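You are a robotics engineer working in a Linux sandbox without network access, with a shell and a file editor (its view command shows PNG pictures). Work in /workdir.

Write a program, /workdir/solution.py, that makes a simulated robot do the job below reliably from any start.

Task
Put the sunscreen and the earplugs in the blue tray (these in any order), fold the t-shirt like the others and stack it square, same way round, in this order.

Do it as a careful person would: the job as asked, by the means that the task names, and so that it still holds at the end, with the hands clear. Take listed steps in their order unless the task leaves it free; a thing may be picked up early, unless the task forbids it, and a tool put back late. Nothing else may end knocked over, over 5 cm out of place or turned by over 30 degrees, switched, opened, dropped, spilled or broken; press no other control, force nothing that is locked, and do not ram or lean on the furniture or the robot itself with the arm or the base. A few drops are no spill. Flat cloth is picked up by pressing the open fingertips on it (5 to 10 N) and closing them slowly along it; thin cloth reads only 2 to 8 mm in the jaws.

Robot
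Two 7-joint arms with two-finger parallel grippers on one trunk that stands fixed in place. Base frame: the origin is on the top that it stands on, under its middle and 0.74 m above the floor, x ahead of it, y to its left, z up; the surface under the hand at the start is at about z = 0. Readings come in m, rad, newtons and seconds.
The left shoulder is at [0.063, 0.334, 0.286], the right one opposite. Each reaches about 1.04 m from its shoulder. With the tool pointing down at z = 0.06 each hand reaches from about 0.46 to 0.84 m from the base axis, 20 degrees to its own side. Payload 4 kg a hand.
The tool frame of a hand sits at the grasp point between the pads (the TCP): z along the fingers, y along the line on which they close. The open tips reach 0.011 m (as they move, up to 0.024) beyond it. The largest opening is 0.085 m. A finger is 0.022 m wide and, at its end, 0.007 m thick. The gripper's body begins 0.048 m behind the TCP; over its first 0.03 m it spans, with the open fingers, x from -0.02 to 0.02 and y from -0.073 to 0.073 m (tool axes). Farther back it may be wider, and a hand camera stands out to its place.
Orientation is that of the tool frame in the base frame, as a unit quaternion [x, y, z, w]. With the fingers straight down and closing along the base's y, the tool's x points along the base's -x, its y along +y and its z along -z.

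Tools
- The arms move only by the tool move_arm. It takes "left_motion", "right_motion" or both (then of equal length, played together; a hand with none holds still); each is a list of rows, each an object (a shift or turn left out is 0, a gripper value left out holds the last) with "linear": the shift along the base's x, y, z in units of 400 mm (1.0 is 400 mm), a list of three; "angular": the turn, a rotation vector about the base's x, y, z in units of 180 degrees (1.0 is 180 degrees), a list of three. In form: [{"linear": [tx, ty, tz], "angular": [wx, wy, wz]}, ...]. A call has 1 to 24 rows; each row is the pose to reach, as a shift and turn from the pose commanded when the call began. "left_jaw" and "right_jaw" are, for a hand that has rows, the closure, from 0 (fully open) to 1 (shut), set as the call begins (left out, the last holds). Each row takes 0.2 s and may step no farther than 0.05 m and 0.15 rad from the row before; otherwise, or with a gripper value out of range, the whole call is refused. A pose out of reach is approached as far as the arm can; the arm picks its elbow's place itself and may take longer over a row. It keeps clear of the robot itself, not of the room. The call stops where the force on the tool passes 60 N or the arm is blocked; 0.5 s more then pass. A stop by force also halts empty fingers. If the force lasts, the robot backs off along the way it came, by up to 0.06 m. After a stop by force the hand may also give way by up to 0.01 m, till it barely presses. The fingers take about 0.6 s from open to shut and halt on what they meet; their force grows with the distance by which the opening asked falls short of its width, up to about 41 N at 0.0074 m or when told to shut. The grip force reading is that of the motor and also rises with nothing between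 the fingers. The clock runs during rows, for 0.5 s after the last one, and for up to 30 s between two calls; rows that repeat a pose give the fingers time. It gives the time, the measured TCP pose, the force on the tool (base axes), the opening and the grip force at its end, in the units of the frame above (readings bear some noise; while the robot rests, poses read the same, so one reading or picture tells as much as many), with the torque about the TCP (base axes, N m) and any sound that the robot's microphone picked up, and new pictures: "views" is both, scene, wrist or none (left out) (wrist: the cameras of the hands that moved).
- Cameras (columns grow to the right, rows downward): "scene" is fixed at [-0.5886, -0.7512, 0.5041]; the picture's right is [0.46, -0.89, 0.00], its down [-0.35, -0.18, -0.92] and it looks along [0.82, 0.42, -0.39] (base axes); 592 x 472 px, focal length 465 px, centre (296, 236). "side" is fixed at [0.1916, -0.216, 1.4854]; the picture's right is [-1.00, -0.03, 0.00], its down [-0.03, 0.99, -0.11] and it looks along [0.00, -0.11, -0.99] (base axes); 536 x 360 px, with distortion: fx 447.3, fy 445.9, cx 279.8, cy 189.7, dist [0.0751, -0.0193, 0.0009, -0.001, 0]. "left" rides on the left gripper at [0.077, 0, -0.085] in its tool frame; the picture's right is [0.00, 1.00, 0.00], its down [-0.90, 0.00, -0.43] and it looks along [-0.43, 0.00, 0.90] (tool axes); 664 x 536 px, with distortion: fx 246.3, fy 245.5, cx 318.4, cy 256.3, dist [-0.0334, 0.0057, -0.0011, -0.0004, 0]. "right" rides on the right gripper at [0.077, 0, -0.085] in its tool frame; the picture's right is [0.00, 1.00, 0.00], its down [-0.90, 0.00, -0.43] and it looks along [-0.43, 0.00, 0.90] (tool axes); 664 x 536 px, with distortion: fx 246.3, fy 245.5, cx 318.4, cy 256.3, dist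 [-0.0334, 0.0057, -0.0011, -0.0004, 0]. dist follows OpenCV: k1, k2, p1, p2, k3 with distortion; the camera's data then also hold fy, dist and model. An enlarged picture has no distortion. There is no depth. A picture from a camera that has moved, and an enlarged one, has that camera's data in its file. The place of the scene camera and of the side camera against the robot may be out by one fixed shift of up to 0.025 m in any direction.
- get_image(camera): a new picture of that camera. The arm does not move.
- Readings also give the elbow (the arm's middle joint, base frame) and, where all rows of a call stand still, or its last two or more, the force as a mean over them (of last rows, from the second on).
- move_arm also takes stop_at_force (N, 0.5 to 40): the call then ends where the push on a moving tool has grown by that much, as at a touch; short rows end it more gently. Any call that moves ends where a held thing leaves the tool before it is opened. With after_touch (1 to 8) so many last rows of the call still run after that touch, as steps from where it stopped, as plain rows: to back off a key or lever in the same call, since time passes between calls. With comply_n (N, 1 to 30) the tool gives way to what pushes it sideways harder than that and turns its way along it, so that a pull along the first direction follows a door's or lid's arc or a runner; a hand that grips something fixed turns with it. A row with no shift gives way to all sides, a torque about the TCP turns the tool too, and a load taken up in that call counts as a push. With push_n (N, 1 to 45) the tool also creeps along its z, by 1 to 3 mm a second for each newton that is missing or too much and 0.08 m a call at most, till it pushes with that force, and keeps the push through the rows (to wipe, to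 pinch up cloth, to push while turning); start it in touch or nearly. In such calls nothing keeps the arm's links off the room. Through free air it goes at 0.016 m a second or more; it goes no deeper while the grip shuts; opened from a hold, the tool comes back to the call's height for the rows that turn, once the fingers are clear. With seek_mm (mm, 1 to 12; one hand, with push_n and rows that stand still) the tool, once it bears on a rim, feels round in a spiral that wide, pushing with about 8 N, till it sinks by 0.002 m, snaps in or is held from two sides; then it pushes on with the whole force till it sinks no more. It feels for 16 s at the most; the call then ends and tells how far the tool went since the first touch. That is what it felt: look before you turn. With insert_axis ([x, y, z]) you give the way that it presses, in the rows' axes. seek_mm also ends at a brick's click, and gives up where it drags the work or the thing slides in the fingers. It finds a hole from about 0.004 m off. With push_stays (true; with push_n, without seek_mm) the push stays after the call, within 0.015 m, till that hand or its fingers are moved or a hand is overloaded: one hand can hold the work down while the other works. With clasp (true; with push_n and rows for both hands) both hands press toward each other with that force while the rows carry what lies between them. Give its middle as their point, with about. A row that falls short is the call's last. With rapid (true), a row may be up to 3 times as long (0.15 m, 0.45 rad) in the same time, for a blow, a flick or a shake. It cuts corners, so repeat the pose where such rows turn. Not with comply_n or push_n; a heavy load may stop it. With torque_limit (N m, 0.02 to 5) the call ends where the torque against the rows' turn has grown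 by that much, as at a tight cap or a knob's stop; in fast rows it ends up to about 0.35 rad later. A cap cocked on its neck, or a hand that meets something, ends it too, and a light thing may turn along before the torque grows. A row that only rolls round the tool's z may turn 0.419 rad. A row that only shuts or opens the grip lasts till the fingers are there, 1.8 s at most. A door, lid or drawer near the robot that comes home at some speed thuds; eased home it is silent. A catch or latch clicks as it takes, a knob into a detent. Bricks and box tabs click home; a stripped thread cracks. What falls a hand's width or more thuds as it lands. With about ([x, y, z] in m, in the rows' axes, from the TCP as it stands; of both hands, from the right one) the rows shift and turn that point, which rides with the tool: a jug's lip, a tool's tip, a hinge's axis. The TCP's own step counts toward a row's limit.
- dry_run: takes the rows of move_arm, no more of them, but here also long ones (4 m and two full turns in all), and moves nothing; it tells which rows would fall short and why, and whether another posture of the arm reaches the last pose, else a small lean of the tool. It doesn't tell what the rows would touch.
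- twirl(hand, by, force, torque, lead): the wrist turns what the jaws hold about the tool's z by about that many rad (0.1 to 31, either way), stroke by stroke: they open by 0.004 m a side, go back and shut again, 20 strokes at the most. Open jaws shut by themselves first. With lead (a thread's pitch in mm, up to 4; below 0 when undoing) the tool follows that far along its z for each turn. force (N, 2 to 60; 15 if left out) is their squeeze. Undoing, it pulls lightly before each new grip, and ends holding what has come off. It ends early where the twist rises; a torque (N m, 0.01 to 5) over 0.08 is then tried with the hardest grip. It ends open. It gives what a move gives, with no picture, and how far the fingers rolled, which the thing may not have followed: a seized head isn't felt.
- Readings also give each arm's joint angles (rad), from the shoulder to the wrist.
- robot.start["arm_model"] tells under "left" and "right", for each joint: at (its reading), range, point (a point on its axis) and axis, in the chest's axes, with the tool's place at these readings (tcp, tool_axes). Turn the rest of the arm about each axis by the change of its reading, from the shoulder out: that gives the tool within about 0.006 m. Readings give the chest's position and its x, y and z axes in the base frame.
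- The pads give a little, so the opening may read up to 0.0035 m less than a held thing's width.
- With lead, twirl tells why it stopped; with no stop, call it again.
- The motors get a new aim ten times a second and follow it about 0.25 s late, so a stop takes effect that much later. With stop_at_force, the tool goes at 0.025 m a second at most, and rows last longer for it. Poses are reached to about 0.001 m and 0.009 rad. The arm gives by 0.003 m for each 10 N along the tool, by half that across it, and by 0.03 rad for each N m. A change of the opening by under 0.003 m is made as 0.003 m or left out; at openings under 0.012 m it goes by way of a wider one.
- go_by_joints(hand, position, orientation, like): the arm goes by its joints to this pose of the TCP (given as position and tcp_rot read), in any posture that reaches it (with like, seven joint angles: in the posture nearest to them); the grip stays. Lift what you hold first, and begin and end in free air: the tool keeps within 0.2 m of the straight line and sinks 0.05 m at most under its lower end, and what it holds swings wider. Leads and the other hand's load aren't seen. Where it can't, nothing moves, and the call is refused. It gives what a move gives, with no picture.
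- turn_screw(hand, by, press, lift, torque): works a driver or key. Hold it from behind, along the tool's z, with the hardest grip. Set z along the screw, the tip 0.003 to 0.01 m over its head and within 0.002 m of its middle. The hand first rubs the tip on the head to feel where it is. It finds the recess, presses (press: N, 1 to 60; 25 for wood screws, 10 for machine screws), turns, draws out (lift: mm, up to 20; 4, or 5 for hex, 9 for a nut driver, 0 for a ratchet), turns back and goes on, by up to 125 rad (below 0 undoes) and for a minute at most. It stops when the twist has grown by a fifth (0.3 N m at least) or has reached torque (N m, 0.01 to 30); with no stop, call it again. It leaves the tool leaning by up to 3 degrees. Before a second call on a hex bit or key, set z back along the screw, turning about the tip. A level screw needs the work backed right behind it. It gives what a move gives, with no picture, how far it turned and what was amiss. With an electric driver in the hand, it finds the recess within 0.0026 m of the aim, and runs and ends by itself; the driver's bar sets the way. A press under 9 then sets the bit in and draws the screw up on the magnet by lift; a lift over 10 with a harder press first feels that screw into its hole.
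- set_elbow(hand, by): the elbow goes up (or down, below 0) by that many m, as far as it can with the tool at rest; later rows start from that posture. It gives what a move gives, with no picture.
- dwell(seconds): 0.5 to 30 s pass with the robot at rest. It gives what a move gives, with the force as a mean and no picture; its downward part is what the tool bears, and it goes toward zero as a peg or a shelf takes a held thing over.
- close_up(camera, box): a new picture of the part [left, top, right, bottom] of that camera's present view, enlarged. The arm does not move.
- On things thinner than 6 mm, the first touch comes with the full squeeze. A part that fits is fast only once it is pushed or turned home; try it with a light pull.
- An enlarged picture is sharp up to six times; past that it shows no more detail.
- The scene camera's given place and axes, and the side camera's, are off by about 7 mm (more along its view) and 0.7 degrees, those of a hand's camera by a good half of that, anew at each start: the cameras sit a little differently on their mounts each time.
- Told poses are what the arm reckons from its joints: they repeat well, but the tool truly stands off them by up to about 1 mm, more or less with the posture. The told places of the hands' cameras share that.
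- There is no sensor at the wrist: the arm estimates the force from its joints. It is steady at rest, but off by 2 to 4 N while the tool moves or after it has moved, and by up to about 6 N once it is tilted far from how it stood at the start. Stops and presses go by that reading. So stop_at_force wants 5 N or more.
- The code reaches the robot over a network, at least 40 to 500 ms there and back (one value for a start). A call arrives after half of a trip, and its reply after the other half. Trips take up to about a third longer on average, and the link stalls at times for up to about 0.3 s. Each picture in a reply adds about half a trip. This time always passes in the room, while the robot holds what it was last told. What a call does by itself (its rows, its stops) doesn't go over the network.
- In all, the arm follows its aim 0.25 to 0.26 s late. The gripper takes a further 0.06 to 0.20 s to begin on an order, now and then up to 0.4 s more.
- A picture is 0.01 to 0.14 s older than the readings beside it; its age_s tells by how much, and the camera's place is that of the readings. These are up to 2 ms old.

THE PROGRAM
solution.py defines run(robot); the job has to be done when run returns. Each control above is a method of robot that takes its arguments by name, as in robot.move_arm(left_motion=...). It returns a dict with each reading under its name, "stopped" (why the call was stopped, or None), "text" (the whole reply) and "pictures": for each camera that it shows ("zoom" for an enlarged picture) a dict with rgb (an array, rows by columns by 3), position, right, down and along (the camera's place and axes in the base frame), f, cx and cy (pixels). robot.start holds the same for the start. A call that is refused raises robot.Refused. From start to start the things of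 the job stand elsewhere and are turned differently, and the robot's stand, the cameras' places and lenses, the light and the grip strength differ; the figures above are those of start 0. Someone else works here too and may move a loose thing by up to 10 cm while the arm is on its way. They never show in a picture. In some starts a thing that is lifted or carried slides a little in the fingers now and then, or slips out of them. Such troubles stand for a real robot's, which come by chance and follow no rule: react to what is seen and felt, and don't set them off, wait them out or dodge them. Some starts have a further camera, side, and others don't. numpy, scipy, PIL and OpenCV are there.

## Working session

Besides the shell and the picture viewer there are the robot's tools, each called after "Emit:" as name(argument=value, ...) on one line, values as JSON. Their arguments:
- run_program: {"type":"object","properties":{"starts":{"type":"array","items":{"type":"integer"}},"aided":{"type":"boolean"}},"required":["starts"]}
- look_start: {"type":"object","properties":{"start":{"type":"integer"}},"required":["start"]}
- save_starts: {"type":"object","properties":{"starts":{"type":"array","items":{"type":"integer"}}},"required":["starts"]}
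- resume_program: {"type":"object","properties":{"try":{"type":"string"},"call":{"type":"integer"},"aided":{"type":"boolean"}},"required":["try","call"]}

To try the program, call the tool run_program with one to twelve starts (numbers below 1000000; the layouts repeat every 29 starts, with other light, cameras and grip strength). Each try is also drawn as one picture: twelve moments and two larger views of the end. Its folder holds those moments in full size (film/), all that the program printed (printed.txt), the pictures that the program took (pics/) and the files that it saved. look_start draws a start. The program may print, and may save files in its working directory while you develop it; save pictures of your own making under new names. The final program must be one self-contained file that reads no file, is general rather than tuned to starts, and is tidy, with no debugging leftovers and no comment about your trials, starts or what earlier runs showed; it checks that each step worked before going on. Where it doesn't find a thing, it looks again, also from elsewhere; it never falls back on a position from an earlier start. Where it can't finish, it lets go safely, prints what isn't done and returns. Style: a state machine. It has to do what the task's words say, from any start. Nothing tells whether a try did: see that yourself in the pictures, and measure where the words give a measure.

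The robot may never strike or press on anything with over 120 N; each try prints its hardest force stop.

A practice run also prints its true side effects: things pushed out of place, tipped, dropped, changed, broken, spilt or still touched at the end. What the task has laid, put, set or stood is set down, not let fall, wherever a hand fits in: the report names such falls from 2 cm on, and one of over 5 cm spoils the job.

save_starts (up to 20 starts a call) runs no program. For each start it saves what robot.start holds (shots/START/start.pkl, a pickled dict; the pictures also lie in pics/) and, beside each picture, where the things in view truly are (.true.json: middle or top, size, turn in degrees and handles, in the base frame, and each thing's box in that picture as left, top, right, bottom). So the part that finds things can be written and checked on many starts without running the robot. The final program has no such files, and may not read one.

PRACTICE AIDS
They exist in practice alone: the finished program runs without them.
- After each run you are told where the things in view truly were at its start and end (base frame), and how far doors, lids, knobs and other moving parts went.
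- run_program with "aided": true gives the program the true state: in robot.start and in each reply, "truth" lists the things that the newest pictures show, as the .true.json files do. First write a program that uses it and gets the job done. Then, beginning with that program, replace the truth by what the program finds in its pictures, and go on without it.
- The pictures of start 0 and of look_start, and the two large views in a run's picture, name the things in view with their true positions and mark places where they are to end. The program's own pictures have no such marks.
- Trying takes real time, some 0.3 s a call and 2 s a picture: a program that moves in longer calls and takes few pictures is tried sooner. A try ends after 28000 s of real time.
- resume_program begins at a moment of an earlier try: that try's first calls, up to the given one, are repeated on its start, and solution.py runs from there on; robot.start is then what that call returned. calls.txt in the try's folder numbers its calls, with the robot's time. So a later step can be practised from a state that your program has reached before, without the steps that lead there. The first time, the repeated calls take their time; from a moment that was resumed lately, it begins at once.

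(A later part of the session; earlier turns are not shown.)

```bash
cd /workdir; ls; ls runs | tail -30; cat dev/lib0.py; cat solution.py
```

```text
dev
pics
runs
shots
solution.py
start0
003_start9
004_start19
005_start19
005_start48
005_start77
006_start106
006_start135
006_start164
006_start19
006_start193
006_start222
006_start251
006_start280
006_start309
006_start338
006_start48
006_start77
007_start106
007_start135
007_start164
007_start19
007_start193
007_start222
007_start251
007_start280
007_start309
007_start338
007_start48
007_start77
import numpy as np, time
from scipy.spatial.transform import Rotation as Rot, Slerp
DOWN=Rot.from_quat([0,1,0,0])
def down(yaw=0.0,lean=0.0,toward=0.0):
    """fingers down, turned by yaw (deg), tips leaning by lean (deg) toward azimuth"""
    a=np.radians(toward)
    return Rot.from_rotvec(np.radians(lean)*np.array([np.sin(a),-np.cos(a),0]))*Rot.from_euler('z',yaw,degrees=True)*DOWN
H=('left','right')
class Rig:
    def __init__(s,robot):
        s.robot=robot; s.r=robot.start; s.cmd={}; s.sync(); s.t0=time.time(); s.n=0; s.f=open('log.txt','w')
    def sync(s,hands=H):
        for h in hands: s.cmd[h]=(np.array(s.r[h+'_position'],float),Rot.from_quat(s.r[h+'_tcp_rot']))
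    def pos(s,h): return np.array(s.r[h+'_position'],float)
    def log(s,tag=''):
        r=s.r
        print(f"[{s.n} t={r['t']:.1f} w={time.time()-s.t0:.0f}] {tag}",*(f"| {h[0]} {np.round(r[h+'_position'],3).tolist()} F{np.round(r[h+'_contact_force'],1).tolist()} o{r[h+'_opening']*1000:.1f} g{r[h+'_gripper_force']:.0f}" for h in H), r['stopped'] or '',*[l for l in r['text'].split('\n') if not l.startswith(('t:','left_','right_','chest','left joints','right joints','pictures','truth'))],flush=True,file=s.f)
    def rows(s,poses,jaw=None,tag='',**kw):
        a={}
        for h,ps in poses.items():
            p0,R0=s.cmd[h]
            a[h+'_motion']=[{'linear':((np.asarray(p)-p0)/0.4).tolist(),'angular':((R*R0.inv()).as_rotvec()/np.pi).tolist()} for p,R in ps]
        for h,j in (jaw or {}).items(): a[h+'_jaw']=float(j)
        s.r=s.robot.move_arm(**a,**kw); s.n+=1
        for h,ps in poses.items():
            s.cmd[h]=(np.asarray(ps[-1][0],float),ps[-1][1])
            if s.r['stopped'] or 'push_n' in kw or np.linalg.norm(s.pos(h)-s.cmd[h][0])>0.006:
                s.sync([h])
        s.log(tag)
        return s.r
    def path(s,ways,step=0.04,ang=0.13,jaw=None,tag='',**kw):
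        """ways: hand -> list of (p,R or None), equal length"""
        n=len(next(iter(ways.values()))); out={h:[] for h in ways}; cur={h:s.cmd[h] for h in ways}
        for k in range(n):
            nxt={h:(np.asarray(w[k][0],float),w[k][1] if w[k][1] is not None else cur[h][1]) for h,w in ways.items()}
            m=max(1,*[int(np.ceil(max(np.linalg.norm(nxt[h][0]-cur[h][0])/step,(nxt[h][1]*cur[h][1].inv()).magnitude()/ang))) for h in ways])
            for h in ways:
                rv=(nxt[h][1]*cur[h][1].inv()).as_rotvec()
                for i in range(1,m+1):
                    out[h].append((cur[h][0]+(nxt[h][0]-cur[h][0])*i/m,Rot.from_rotvec(rv*i/m)*cur[h][1]))
            cur=nxt
        N=len(next(iter(out.values())))
        views=kw.pop('views',None)
        for i in range(0,N,24):
            k=dict(kw)
            if views and i+24>=N: k['views']=views
            s.rows({h:o[i:i+24] for h,o in out.items()},jaw=jaw if i==0 else None,tag=tag,**k)
            if s.r['stopped']: break
        return s.r
    def go(s,left=None,right=None,**kw):
        return s.path({h:[w] for h,w in (('left',left),('right',right)) if w is not None},**kw)
    def still(s,hands,n=1,**kw):
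        return s.rows({h:[s.cmd[h]]*n for h in hands},**kw)
    def pic(s,*cams):
        out=[]
        for c in cams:
            r=s.robot.get_image(camera=c); s.n+=1; out.append(r['pictures'][c]); s.last=r
        return out
def shirt_truth(r):
    t=r.get('truth')
    if isinstance(t,dict): t=t.get('things',t)
    for x in t or []:
        if x['name']=='orange t-shirt': return x
SH={'left':np.array([0.06,0.33,0.286]),'right':np.array([0.06,-0.33,0.286])}
WR=0.3095
Z=np.array([0,0,1.])
def V(*a): return np.array(a,float)
def unit(v): return v/np.linalg.norm(v)
def pose(h,p,yaw,lean=0.0,toward=0.0,lo=0.29,hi=0.70):
    """tool orientation nearest the wanted one that keeps the wrist inside the arm's comfortable shell"""
    p=np.asarray(p,float); R=down(yaw,lean,toward); z=R.apply(Z)
    d=p-SH[h]; D=np.linalg.norm(d); e=d/D
    w=np.linalg.norm(d-WR*z); t=np.clip(w,lo,hi)
    if t!=w:
        c=np.clip((D*D+WR*WR-t*t)/(2*D*WR),-1,1)
        a=np.arccos(np.clip(z@e,-1,1))-np.arccos(c)
        R=Rot.from_rotvec(unit(np.cross(z,e))*a)*R
    return p,R
def variant(name):
    import os
    for i in range(100):
        try: os.close(os.open(f'/workdir/dev/lock_{name}_{i}',os.O_CREAT|os.O_EXCL)); print('variant',i,'wall',time.strftime('%H:%M:%S')); return i
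        except FileExistsError: pass
def lookpose(h,cam,yaw):
    """tool pose that puts the hand's camera at cam, looking straight down"""
    R=down(yaw,25.5,yaw+180)
    return np.asarray(cam,float)-R.apply([0.077,0,-0.085]),R

def J(mm): return 1-mm/85.3
def pinch(g,hands,force=5):
    g.still(hands,6,push_n=force,tag='press')
    g.still(hands,1,push_n=force,jaw={h:1.0 for h in hands},tag='close')
def pair(m,d,a,ty,lean=0,toward=0,dz=0):
    """left hand at m+e*d/2, right at m-e*d/2, e at azimuth a"""
    e=V(np.cos(np.radians(a)),np.sin(np.radians(a)),0); m=np.asarray(m,float)
    return {'left':pose('left',m+e*d/2+Z*dz,ty,lean,toward),'right':pose('right',m-e*d/2,ty,lean,toward)}
def seq(g,l,**kw): return g.path({h:[w[h] for w in l] for h in l[0]},**kw)
def tr(g,tag=''):
    T=shirt_truth(g.r)
    if T: print(tag,'own',T['own_corners'],'neck',T['neck'],'top',T['top_z'],'open',T['lies_open'],'corners',T['corners'],{k:v for k,v in T.items() if k not in('own_corners','neck','top_z','lies_open','corners','name','centre')},file=g.f,flush=True)
    return T
import sys; sys.path.insert(0,'/workdir/dev')
from lib0 import *
def run(robot):
    k=variant('e4')
    g=Rig(robot)
    T=shirt_truth(robot.start)
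    hr,hl=[np.array(c)*[1,1,0] for c in T['own_corners'][:2]]; neck=np.array(T['neck'])*[1,1,0]
    u=unit(hl-hr); v=V(u[1],-u[0],0); yaw=np.degrees(np.arctan2(v[1],v[0]))
    c=0.06
    Hp=hr+u*0.097-v*[0.010,0.016][k%2]; Sp=neck-u*0.143+v*0.024
    ops={'left':J(52),'right':J(40)}
    g.go(left=pose('left',Hp+Z*0.09,yaw),right=pose('right',Sp+Z*0.09,yaw),jaw=ops,tag='above',step=0.048)
    g.go(left=pose('left',Hp+Z*0.03,yaw),right=pose('right',Sp+Z*0.03,yaw),tag='near')
    pinch(g,H,5)
    o1=[g.r[h+'_opening'] for h in H]
    m0=(Hp+Sp)/2; d0=np.linalg.norm(Hp-Sp); a0=np.degrees(np.arctan2(*(Hp-Sp)[1::-1]))
    d=0.642 if k%2==0 else 0.636
    seq(g,[pair(m0+Z*0.12,d0+0.03,a0,yaw),pair(V(m0[0]+0.05,c-0.05,0.35),d0+0.08,a0+25,a0+25),pair(V(0.52,c,0.52),0.56,55,55,15),pair(V(0.55,c,0.54),0.62,90,90,25)],step=0.048,tag='lift')
    seq(g,[pair(V(0.55,c,0.53),d,90,90,25)]*3,tag='stretch',views='scene'); tr(g)
    seq(g,[pair(V(0.55,c,0.51),d,90,90,25),pair(V(0.43,c,0.40),d,90,90,10),pair(V(0.31,c,0.315),d,90,90)],step=0.03,tag='lay')
    seq(g,[pair(V(0.39,c,0.25),d,90,90),pair(V(0.51,c,0.13),d,90,90),pair(V(0.605,c,0.033),d,90,90)],step=0.025,tag='lay')
    g.still(H,1,jaw={'left':J(52),'right':J(52)},tag='open')
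    seq(g,[pair(V(0.605,c,0.1),d,90,90),{'left':pose('left',V(0.5,c+0.2,0.42),180),'right':pose('right',V(0.5,c-0.25,0.42),180)}],step=0.048,ang=0.148,views='wrist')
    T=tr(g,'strip')
    xn,xf=0.342,0.622
    ny=T['neck'][1]
    if k<9:
        op,ins,F,ty=[(50,8,5,180),(50,8,8,180),(62,8,5,180),(62,12,8,180),(42,8,5,180),(50,14,5,180),(50,8,5,90),(62,8,5,90),(50,3,5,180)][k]
        print(op,ins,F,ty,file=g.f); ins/=1000
        y=ny+0.352; m=V((xn+xf)/2,y,0); w=xf-xn-2*ins
        seq(g,[pair(m+Z*0.1,w,180,ty),pair(m+Z*0.04,w,180,ty)],step=0.048,ang=0.148,jaw={h:J(op) for h in H},tag='above')
        pinch(g,H,F)
        o2=[g.r[h+'_opening'] for h in H]
        if ty==90: w-=0.03; ty=90
        t2=ty-90 if ty==180 else 180
        seq(g,[pair(m+Z*0.15,w,180,ty),pair(m+Z*0.42,w,180,ty)],step=0.035,tag='lift',views='scene'); tr(g)
        t1=ty-45 if ty==180 else 50
        t2=90 if ty==180 else 15
        seq(g,[pair(V(0.4,c,0.43),w,157,(ty+t1)/2),pair(V(0.33,c,0.43),w,135,t1),pair(V(0.28,c,0.43),w,112,(t1+t2)/2),pair(V(0.24,c,0.42),w,90,t2)],step=0.025,ang=0.1,tag='turn',views='both'); tr(g)
        seq(g,[pair(V(0.24,c,0.385),w,90,t2),pair(V(0.43,c,0.2),w,90,t2),pair(V(0.56,c,0.08),w,90,t2),pair(V(0.62,c,0.04),w,90,t2)],step=0.025,tag='lay',views='scene')
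        g.still(H,1,jaw={'left':J(52),'right':J(52)},tag='open')
        seq(g,[pair(V(0.62,c,0.12),w,90,t2)],step=0.03)
    else:
        op,ins,F,ty=[(50,8,5,90),(50,10,5,180),(40,12,5,180)][k-9]
        print(op,ins,F,ty,file=g.f); ins/=1000
        y=ny+0.035; m=V((xn+xf)/2,y,0); w=xf-xn-2*ins
        seq(g,[pair(m+Z*0.1,w,180,ty),pair(m+Z*0.04,w,180,ty)],step=0.048,ang=0.148,jaw={h:J(op) for h in H},tag='above')
        pinch(g,H,F)
        o2=[g.r[h+'_opening'] for h in H]
        if ty==90: w-=0.03
        t1=ty-45 if ty==180 else 50
        t2=90 if ty==180 else 15
        seq(g,[pair(m+V(0,0.05,0.15),w,180,ty),pair(V(0.46,c,0.45),w,157,(ty+t1)/2),pair(V(0.42,c,0.7),w,135,t1,20),pair(V(0.33,c,0.71),w,112,(t1+t2)/2,20),pair(V(0.29,c,0.71),w,90,t2,20)],step=0.04,tag='lift',views='scene'); tr(g)
        seq(g,[pair(V(0.29,c,0.67),w,90,t2,20),pair(V(0.63,c,0.37),w,90,t2,20),pair(V(0.56,c,0.31),w,90,t2,10)],step=0.03,tag='lay',views='scene'); tr(g)
        seq(g,[pair(V(0.36,c,0.12),w,90,t2),pair(V(0.275,c,0.04),w,90,t2)],step=0.03,tag='lay',views='scene')
        g.still(H,1,jaw={'left':J(52),'right':J(52)},tag='open')
        seq(g,[pair(V(0.275,c,0.12),w,90,t2)],step=0.03)
    seq(g,[{'left':pose('left',V(0.5,c+0.03,0.36),180),'right':pose('right',V(0.5,c-0.35,0.36),180)}],step=0.048,ang=0.148,views='both',jaw={h:0 for h in H})
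    tr(g,'end'); print(o1,o2)
```

```bash
cd /workdir; cat dev/cam.py dev/top.py dev/vv.py dev/mm.py dev/mont.py; ls runs/007_start19 runs/007_start19/pics
```

```text
import numpy as np, cv2, json, pickle
def project(pic, P):
    P=np.asarray(P,float)
    d=P-np.asarray(pic['position'])
    z=d@np.asarray(pic['along']); zz=np.where(z>1e-3,z,1e-3)
    x=d@np.asarray(pic['right'])/zz; y=d@np.asarray(pic['down'])/zz
    r2=x*x+y*y
    ok=(z>1e-3)&(r2<4.0)
    if pic.get('dist') is not None:
        k1,k2,p1,p2,k3=pic['dist']
        g=1+k1*r2+k2*r2*r2+k3*r2**3
        x,y=x*g+2*p1*x*y+p2*(r2+2*x*x), y*g+p1*(r2+2*y*y)+2*p2*x*y
    u=pic['f']*x+pic['cx']; v=pic.get('fy',pic['f'])*y+pic['cy']
    return np.where(ok,u,-1e3),np.where(ok,v,-1e3)
def ortho(pic,x0,x1,y0,y1,res=0.001,z=0.0,grid=True):
    # rows: x from x1 (top) to x0 ; cols: y from y1 (left) to y0
    xs=np.arange(x1,x0,-res); ys=np.arange(y1,y0,-res)
    X,Y=np.meshgrid(xs,ys,indexing='ij')
    u,v=project(pic,np.stack([X,Y,np.full_like(X,z)],-1))
    im=cv2.remap(np.ascontiguousarray(pic['rgb'][:,:,::-1]),u.astype(np.float32),v.astype(np.float32),cv2.INTER_LINEAR)
    if grid: drawgrid(im,x0,x1,y0,y1,res)
    return im
def drawgrid(im,x0,x1,y0,y1,res):
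    for x in np.arange(np.ceil(x0*10)/10,x1,0.1):
        for y in np.arange(np.ceil(y0*10)/10,y1,0.1):
            cv2.drawMarker(im,(int(round((y1-y)/res)),int(round((x1-x)/res))),(0,255,0),cv2.MARKER_CROSS,7,1)
        cv2.putText(im,'%.1f'%x,(0,int((x1-x)/res)+4),0,0.4,(255,255,0),1)
    for y in np.arange(np.ceil(y0*10)/10,y1,0.1):
        cv2.putText(im,'%.1f'%y,(int((y1-y)/res)-12,12),0,0.4,(255,255,0),1)
def start(i): return pickle.load(open(f'/workdir/shots/{i}/start.pkl','rb'))
def truth(i):
    import glob
    d={}
    for f in glob.glob(f'/workdir/shots/{i}/pics/*.true.json'):
        for t in json.load(open(f))['things']:
            if 'centre' in t: d[t['name']]=t
    return d
def loadpic(path):
    p=json.load(open(path[:-4]+'.json')); p['rgb']=cv2.imread(path)[:,:,::-1].copy(); return p
import sys,glob; sys.path.insert(0,'/workdir/dev')
from cam import *; from mont import mont
# usage: top.py x0 x1 y0 y1 res z cols files...
x0,x1,y0,y1,res,z=map(float,sys.argv[1:7]); cols=int(sys.argv[7]); ims=[]
for f in sys.argv[8:]:
    im=ortho(loadpic(f),x0,x1,y0,y1,res,z); cv2.putText(im,'/'.join(f.split('/')[-3::2])[:40],(30,30),0,0.45,(0,255,0),1); ims.append(im)
cv2.imwrite('/workdir/dev/o.png',mont(ims,cols))
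import sys,glob,cv2,re
sys.path.insert(0,'/workdir/dev')
from mont import mont
# usage: vv.py run cols width crop(l,t,r,b or -) cam:index ...   (runs sorted by variant)
def runs(run):
    out=[]
    for d in glob.glob(f'/workdir/runs/{run}_*'):
        try: t=open(d+'/printed.txt').read()
        except Exception: t=''
        m=re.search(r'variant (\d+)',t); out.append((int(m.group(1)) if m else 0,int(re.findall(r'start(\d+)',d)[0]) if 'start' in d else 0,d))
    return sorted(out)
if __name__=='__main__':
    run,cols,w,crop=sys.argv[1],int(sys.argv[2]),int(sys.argv[3]),sys.argv[4]; ims=[]
    for k,s,d in runs(run):
        for a in sys.argv[5:]:
            c,i=a.split(':'); fs=sorted(glob.glob(f'{d}/pics/*_{c}.png'))
            try: im=cv2.imread(fs[int(i)])
            except IndexError: continue
            if crop!='-': l,t,r,b=map(int,crop.split(',')); im=im[t:b,l:r]
            im=cv2.resize(im,(w,int(im.shape[0]*w/im.shape[1])),interpolation=cv2.INTER_AREA)
            cv2.putText(im,f'v{k} s{s} {a}',(5,15),0,0.5,(0,255,0),1); ims.append(im)
    cv2.imwrite('/workdir/dev/o.png',mont(ims,cols))
import sys,cv2,glob,os
sys.path.insert(0,'/workdir/dev')
from mont import mont
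# usage: mm.py cols width files...
cols,w=int(sys.argv[1]),int(sys.argv[2]); ims=[]
for f in sys.argv[3:]:
    im=cv2.imread(f); im=cv2.resize(im,(w,int(im.shape[0]*w/im.shape[1])),interpolation=cv2.INTER_AREA)
    cv2.putText(im,'/'.join(f.split('/')[-3::2])[:40],(5,15),0,0.45,(0,255,0),1); ims.append(im)
cv2.imwrite('/workdir/dev/o.png',mont(ims,cols))
import pickle,sys,cv2,numpy as np
def mont(ims,cols,w=None):
    if w: ims=[cv2.resize(i,(w,int(i.shape[0]*w/i.shape[1])),interpolation=cv2.INTER_AREA) for i in ims]
    H=max(i.shape[0] for i in ims);W=max(i.shape[1] for i in ims)
    rows=(len(ims)+cols-1)//cols
    o=np.zeros((rows*H,cols*W,3),np.uint8)
    for k,i in enumerate(ims):
        o[k//cols*H:k//cols*H+i.shape[0],k%cols*W:k%cols*W+i.shape[1]]=i
    return o
if __name__=='__main__':
  for cam in ['side','scene','left','right']:
    ims=[]
    for i in range(29):
        s=pickle.load(open(f'shots/{i}/start.pkl','rb'))
        p=s.get('pictures',s)
        if cam in p:
            im=p[cam]['rgb'][:,:,::-1].copy(); cv2.putText(im,str(i),(5,30),0,1,(0,255,0),2); ims.append(im)
    cv2.imwrite(f'dev/m_{cam}_a.png',mont(ims[:15],4,480))
    cv2.imwrite(f'dev/m_{cam}_b.png',mont(ims[15:],4,480))
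runs/007_start19:
calls.txt
film
film.png
log.txt
pics
printed.txt
solution.py

runs/007_start19/pics:
000_left.json
000_left.png
000_right.json
000_right.png
000_scene.json
000_scene.png
000_side.json
000_side.png
008_scene.json
008_scene.png
013_left.json
013_left.png
013_right.json
013_right.png
020_scene.json
020_scene.png
021_left.json
021_left.png
021_right.json
021_right.png
021_scene.json
021_scene.png
022_scene.json
022_scene.png
025_left.json
025_left.png
025_right.json
025_right.png
025_scene.json
025_scene.png
```

```bash
cd /workdir; python3 dev/top.py 0.15 0.75 -0.35 0.45 0.0015 0.01 3 runs/007_start19/pics/013_left.png runs/007_start222/pics/013_left.png runs/007_start164/pics/013_left.png runs/007_start19/pics/025_left.png runs/007_start222/pics/025_left.png runs/007_start164/pics/025_left.png; cat runs/007_start19/log.txt | cut -c1-400
```

```text
[1 t=4.6 w=7] above | l [0.626, -0.147, 0.09] F[0.8, 1.4, 1.4] o52.4 g0 | r [0.25, -0.079, 0.09] F[-0.6, -1.6, 0.4] o40.3 g0 
[2 t=5.9 w=17] near | l [0.626, -0.147, 0.03] F[0.0, 2.1, 0.5] o52.4 g0 | r [0.25, -0.08, 0.03] F[-0.3, 0.2, 0.2] o40.3 g0 
[3 t=7.9 w=61] press | l [0.627, -0.148, 0.026] F[1.2, 1.5, 5.6] o52.8 g0 | r [0.25, -0.078, 0.025] F[-1.0, -0.1, 6.0] o40.3 g0 
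[4 t=10.4 w=118] close | l [0.628, -0.147, 0.027] F[0.7, 0.6, 5.2] o2.3 g21 | r [0.25, -0.078, 0.027] F[-0.4, 3.2, 5.2] o4.6 g21 
[5 t=15.8 w=335] lift | l [0.549, 0.37, 0.537] F[-0.4, -0.6, 1.7] o1.9 g21 | r [0.55, -0.251, 0.538] F[-2.1, 3.7, -1.5] o3.4 g21 
[6 t=17.3 w=370] stretch | l [0.549, 0.378, 0.526] F[-0.2, -2.7, -0.8] o1.9 g21 | r [0.55, -0.259, 0.528] F[0.1, 4.1, -2.1] o3.4 g20 
 own [[0.581, 0.384, 0.41], [0.562, 0.367, 0.134], [0.547, -0.144, 0.02], [0.6, -0.154, 0.326]] neck [0.557, -0.282, 0.374] top 0.515 open 0.11 corners [[0.539, 0.39, 0.48], [0.552, -0.307, 0.449], [0.552, -0.307, 0.449], [0.583, 0.387, 0.475]] {}
[7 t=20.7 w=463] lay | l [0.308, 0.378, 0.312] F[-1.1, -2.4, 1.0] o1.9 g21 | r [0.309, -0.259, 0.312] F[0.2, 2.0, -1.4] o3.4 g21 
[8 t=25.4 w=648] lay | l [0.604, 0.378, 0.03] F[0.7, -1.6, 2.0] o1.9 g21 | r [0.605, -0.258, 0.031] F[-1.0, 2.7, 0.1] o3.4 g21 
[9 t=26.9 w=671] open | l [0.604, 0.378, 0.029] F[-0.1, 0.3, 0.3] o52.1 g0 | r [0.604, -0.26, 0.03] F[0.5, 0.3, -1.2] o52.4 g0 
[10 t=30.5 w=690]  | l [0.499, 0.26, 0.417] F[0.7, 1.2, -1.1] o52.1 g0 | r [0.499, -0.191, 0.418] F[-0.4, 1.1, 0.5] o52.4 g0 
strip own [[0.533, 0.385, 0.002], [0.442, 0.37, 0.002], [0.553, -0.131, 0.001], [0.451, -0.15, 0.018]] neck [0.483, -0.277, 0.002] top 0.027 open 0.51 corners [[0.345, 0.373, 0.015], [0.361, -0.275, 0.012], [0.605, -0.269, 0.015], [0.609, 0.389, 0.006]] {}
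50 8 8 180
[11 t=34.4 w=698] above | l [0.349, 0.075, 0.036] F[-1.0, 0.4, 2.7] o48.6 g0 | r [0.614, 0.074, 0.037] F[-1.0, 0.1, 0.8] o49.0 g0 
[12 t=36.5 w=721] press | l [0.349, 0.075, 0.026] F[0.8, -0.5, 0.5] o49.0 g0 | r [0.614, 0.074, 0.024] F[-3.3, -0.5, 8.3] o50.2 g1 
[13 t=42.4 w=784] close | l [0.35, 0.074, 0.027] F[-0.3, 1.8, 8.9] o2.7 g20 | r [0.616, 0.075, 0.027] F[0.0, 2.1, 7.9] o7.6 g7 
[14 t=45.6 w=819] lift | l [0.349, 0.076, 0.417] F[0.2, -0.5, -0.9] o2.3 g21 | r [0.611, 0.074, 0.413] F[-2.7, 0.3, -1.9] o6.8 g5 
 own [[0.612, 0.108, 0.076], [0.324, 0.099, 0.085], [0.416, 0.088, 0.096], [0.548, 0.095, 0.118]] neck [0.488, 0.053, 0.048] top 0.405 open 0.11 corners [[0.276, 0.062, 0.087], [0.654, 0.032, 0.102], [0.645, 0.124, 0.088], [0.313, 0.136, 0.102]] {}
[15 t=50.2 w=863] turn | l [0.239, 0.193, 0.417] F[-0.8, -0.5, 0.8] o2.3 g21 | r [0.24, -0.072, 0.42] F[0.7, -0.3, -1.9] o6.1 g3 
 own [[0.224, -0.068, 0.084], [0.259, 0.221, 0.084], [0.248, 0.128, 0.094], [0.229, -0.004, 0.126]] neck [0.209, 0.044, 0.052] top 0.412 open 0.1 corners [[0.143, -0.099, 0.108], [0.254, -0.101, 0.122], [0.296, 0.232, 0.1], [0.222, 0.258, 0.082]] {}
[16 t=56.4 w=947] lay | l [0.619, 0.193, 0.036] F[-0.8, 1.6, 1.7] o2.3 g21 | r [0.62, -0.072, 0.04] F[-0.5, -1.4, 0.0] o6.5 g4 
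[17 t=58.2 w=966] open | l [0.619, 0.193, 0.036] F[0.5, 3.0, 1.3] o52.1 g0 | r [0.62, -0.072, 0.04] F[0.0, -0.9, -0.3] o52.1 g0 
[18 t=59.8 w=979]  | l [0.619, 0.192, 0.117] F[0.3, -0.2, 0.5] o52.1 g0 | r [0.621, -0.072, 0.12] F[-1.6, -0.3, -0.5] o52.1 g0 
[19 t=62.8 w=987]  | l [0.499, 0.09, 0.356] F[-0.2, 0.7, 0.2] o84.7 g0 | r [0.5, -0.29, 0.36] F[-0.3, 0.3, -0.6] o84.7 g0 
end own [[0.35, -0.079, 0.023], [0.352, 0.246, 0.009], [0.336, 0.135, 0.001], [0.368, -0.008, 0.006]] neck [0.283, 0.046, 0.002] top 0.045 open 0.36 corners [[0.314, 0.267, 0.02], [0.323, -0.129, 0.02], [0.624, -0.082, 0.013], [0.624, 0.2, 0.007]] {}Traceback (most recent call last):
  File "/workdir/dev/top.py", line 6, in <module>
    im=ortho(loadpic(f),x0,x1,y0,y1,res,z); cv2.putText(im,'/'.join(f.split('/')[-3::2])[:40],(30,30),0,0.45,(0,255,0),1); ims.append(im)
             ~~~~~~~^^^
  File "/workdir/dev/cam.py", line 39, in loadpic
    p=json.load(open(path[:-4]+'.json')); p['rgb']=cv2.imread(path)[:,:,::-1].copy(); return p
                ~~~~^^^^^^^^^^^^^^^^^^^
FileNotFoundError: [Errno 2] No such file or directory: 'runs/007_start222/pics/013_left.json'
```

View /workdir/dev/o.png

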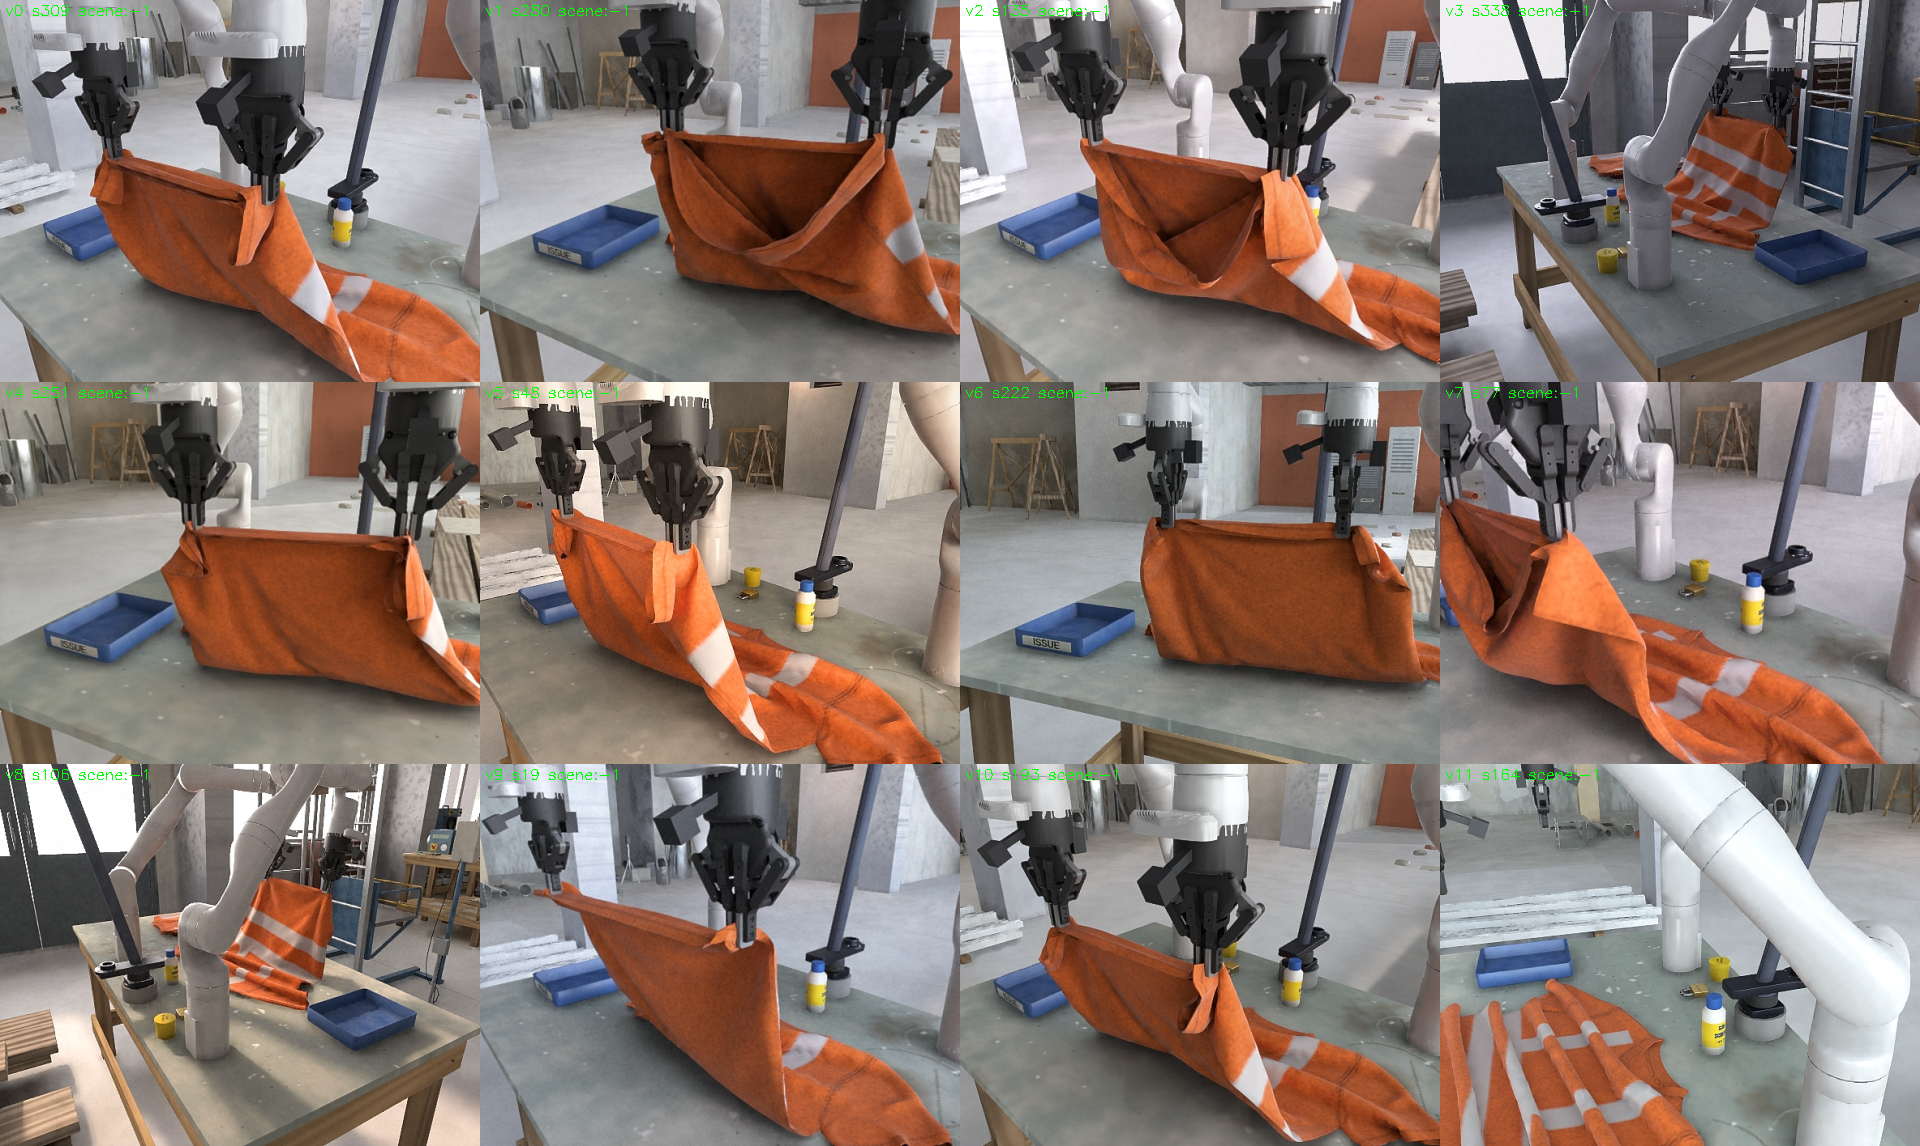

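```bash
cd /workdir; f(){ ls runs/007_start$1/pics/*_$2.png | sed -n "$3p"; }; python3 dev/top.py 0.2 0.72 -0.35 0.45 0.00135 0.01 3 $(f 19 left 2) $(f 222 left 2) $(f 164 left 2) $(f 19 right 2) $(f 222 right 2) $(f 164 right 2) $(f 19 left '$') $(f 222 left '$') $(f 164 left '$')
```

```text
(no output)
```

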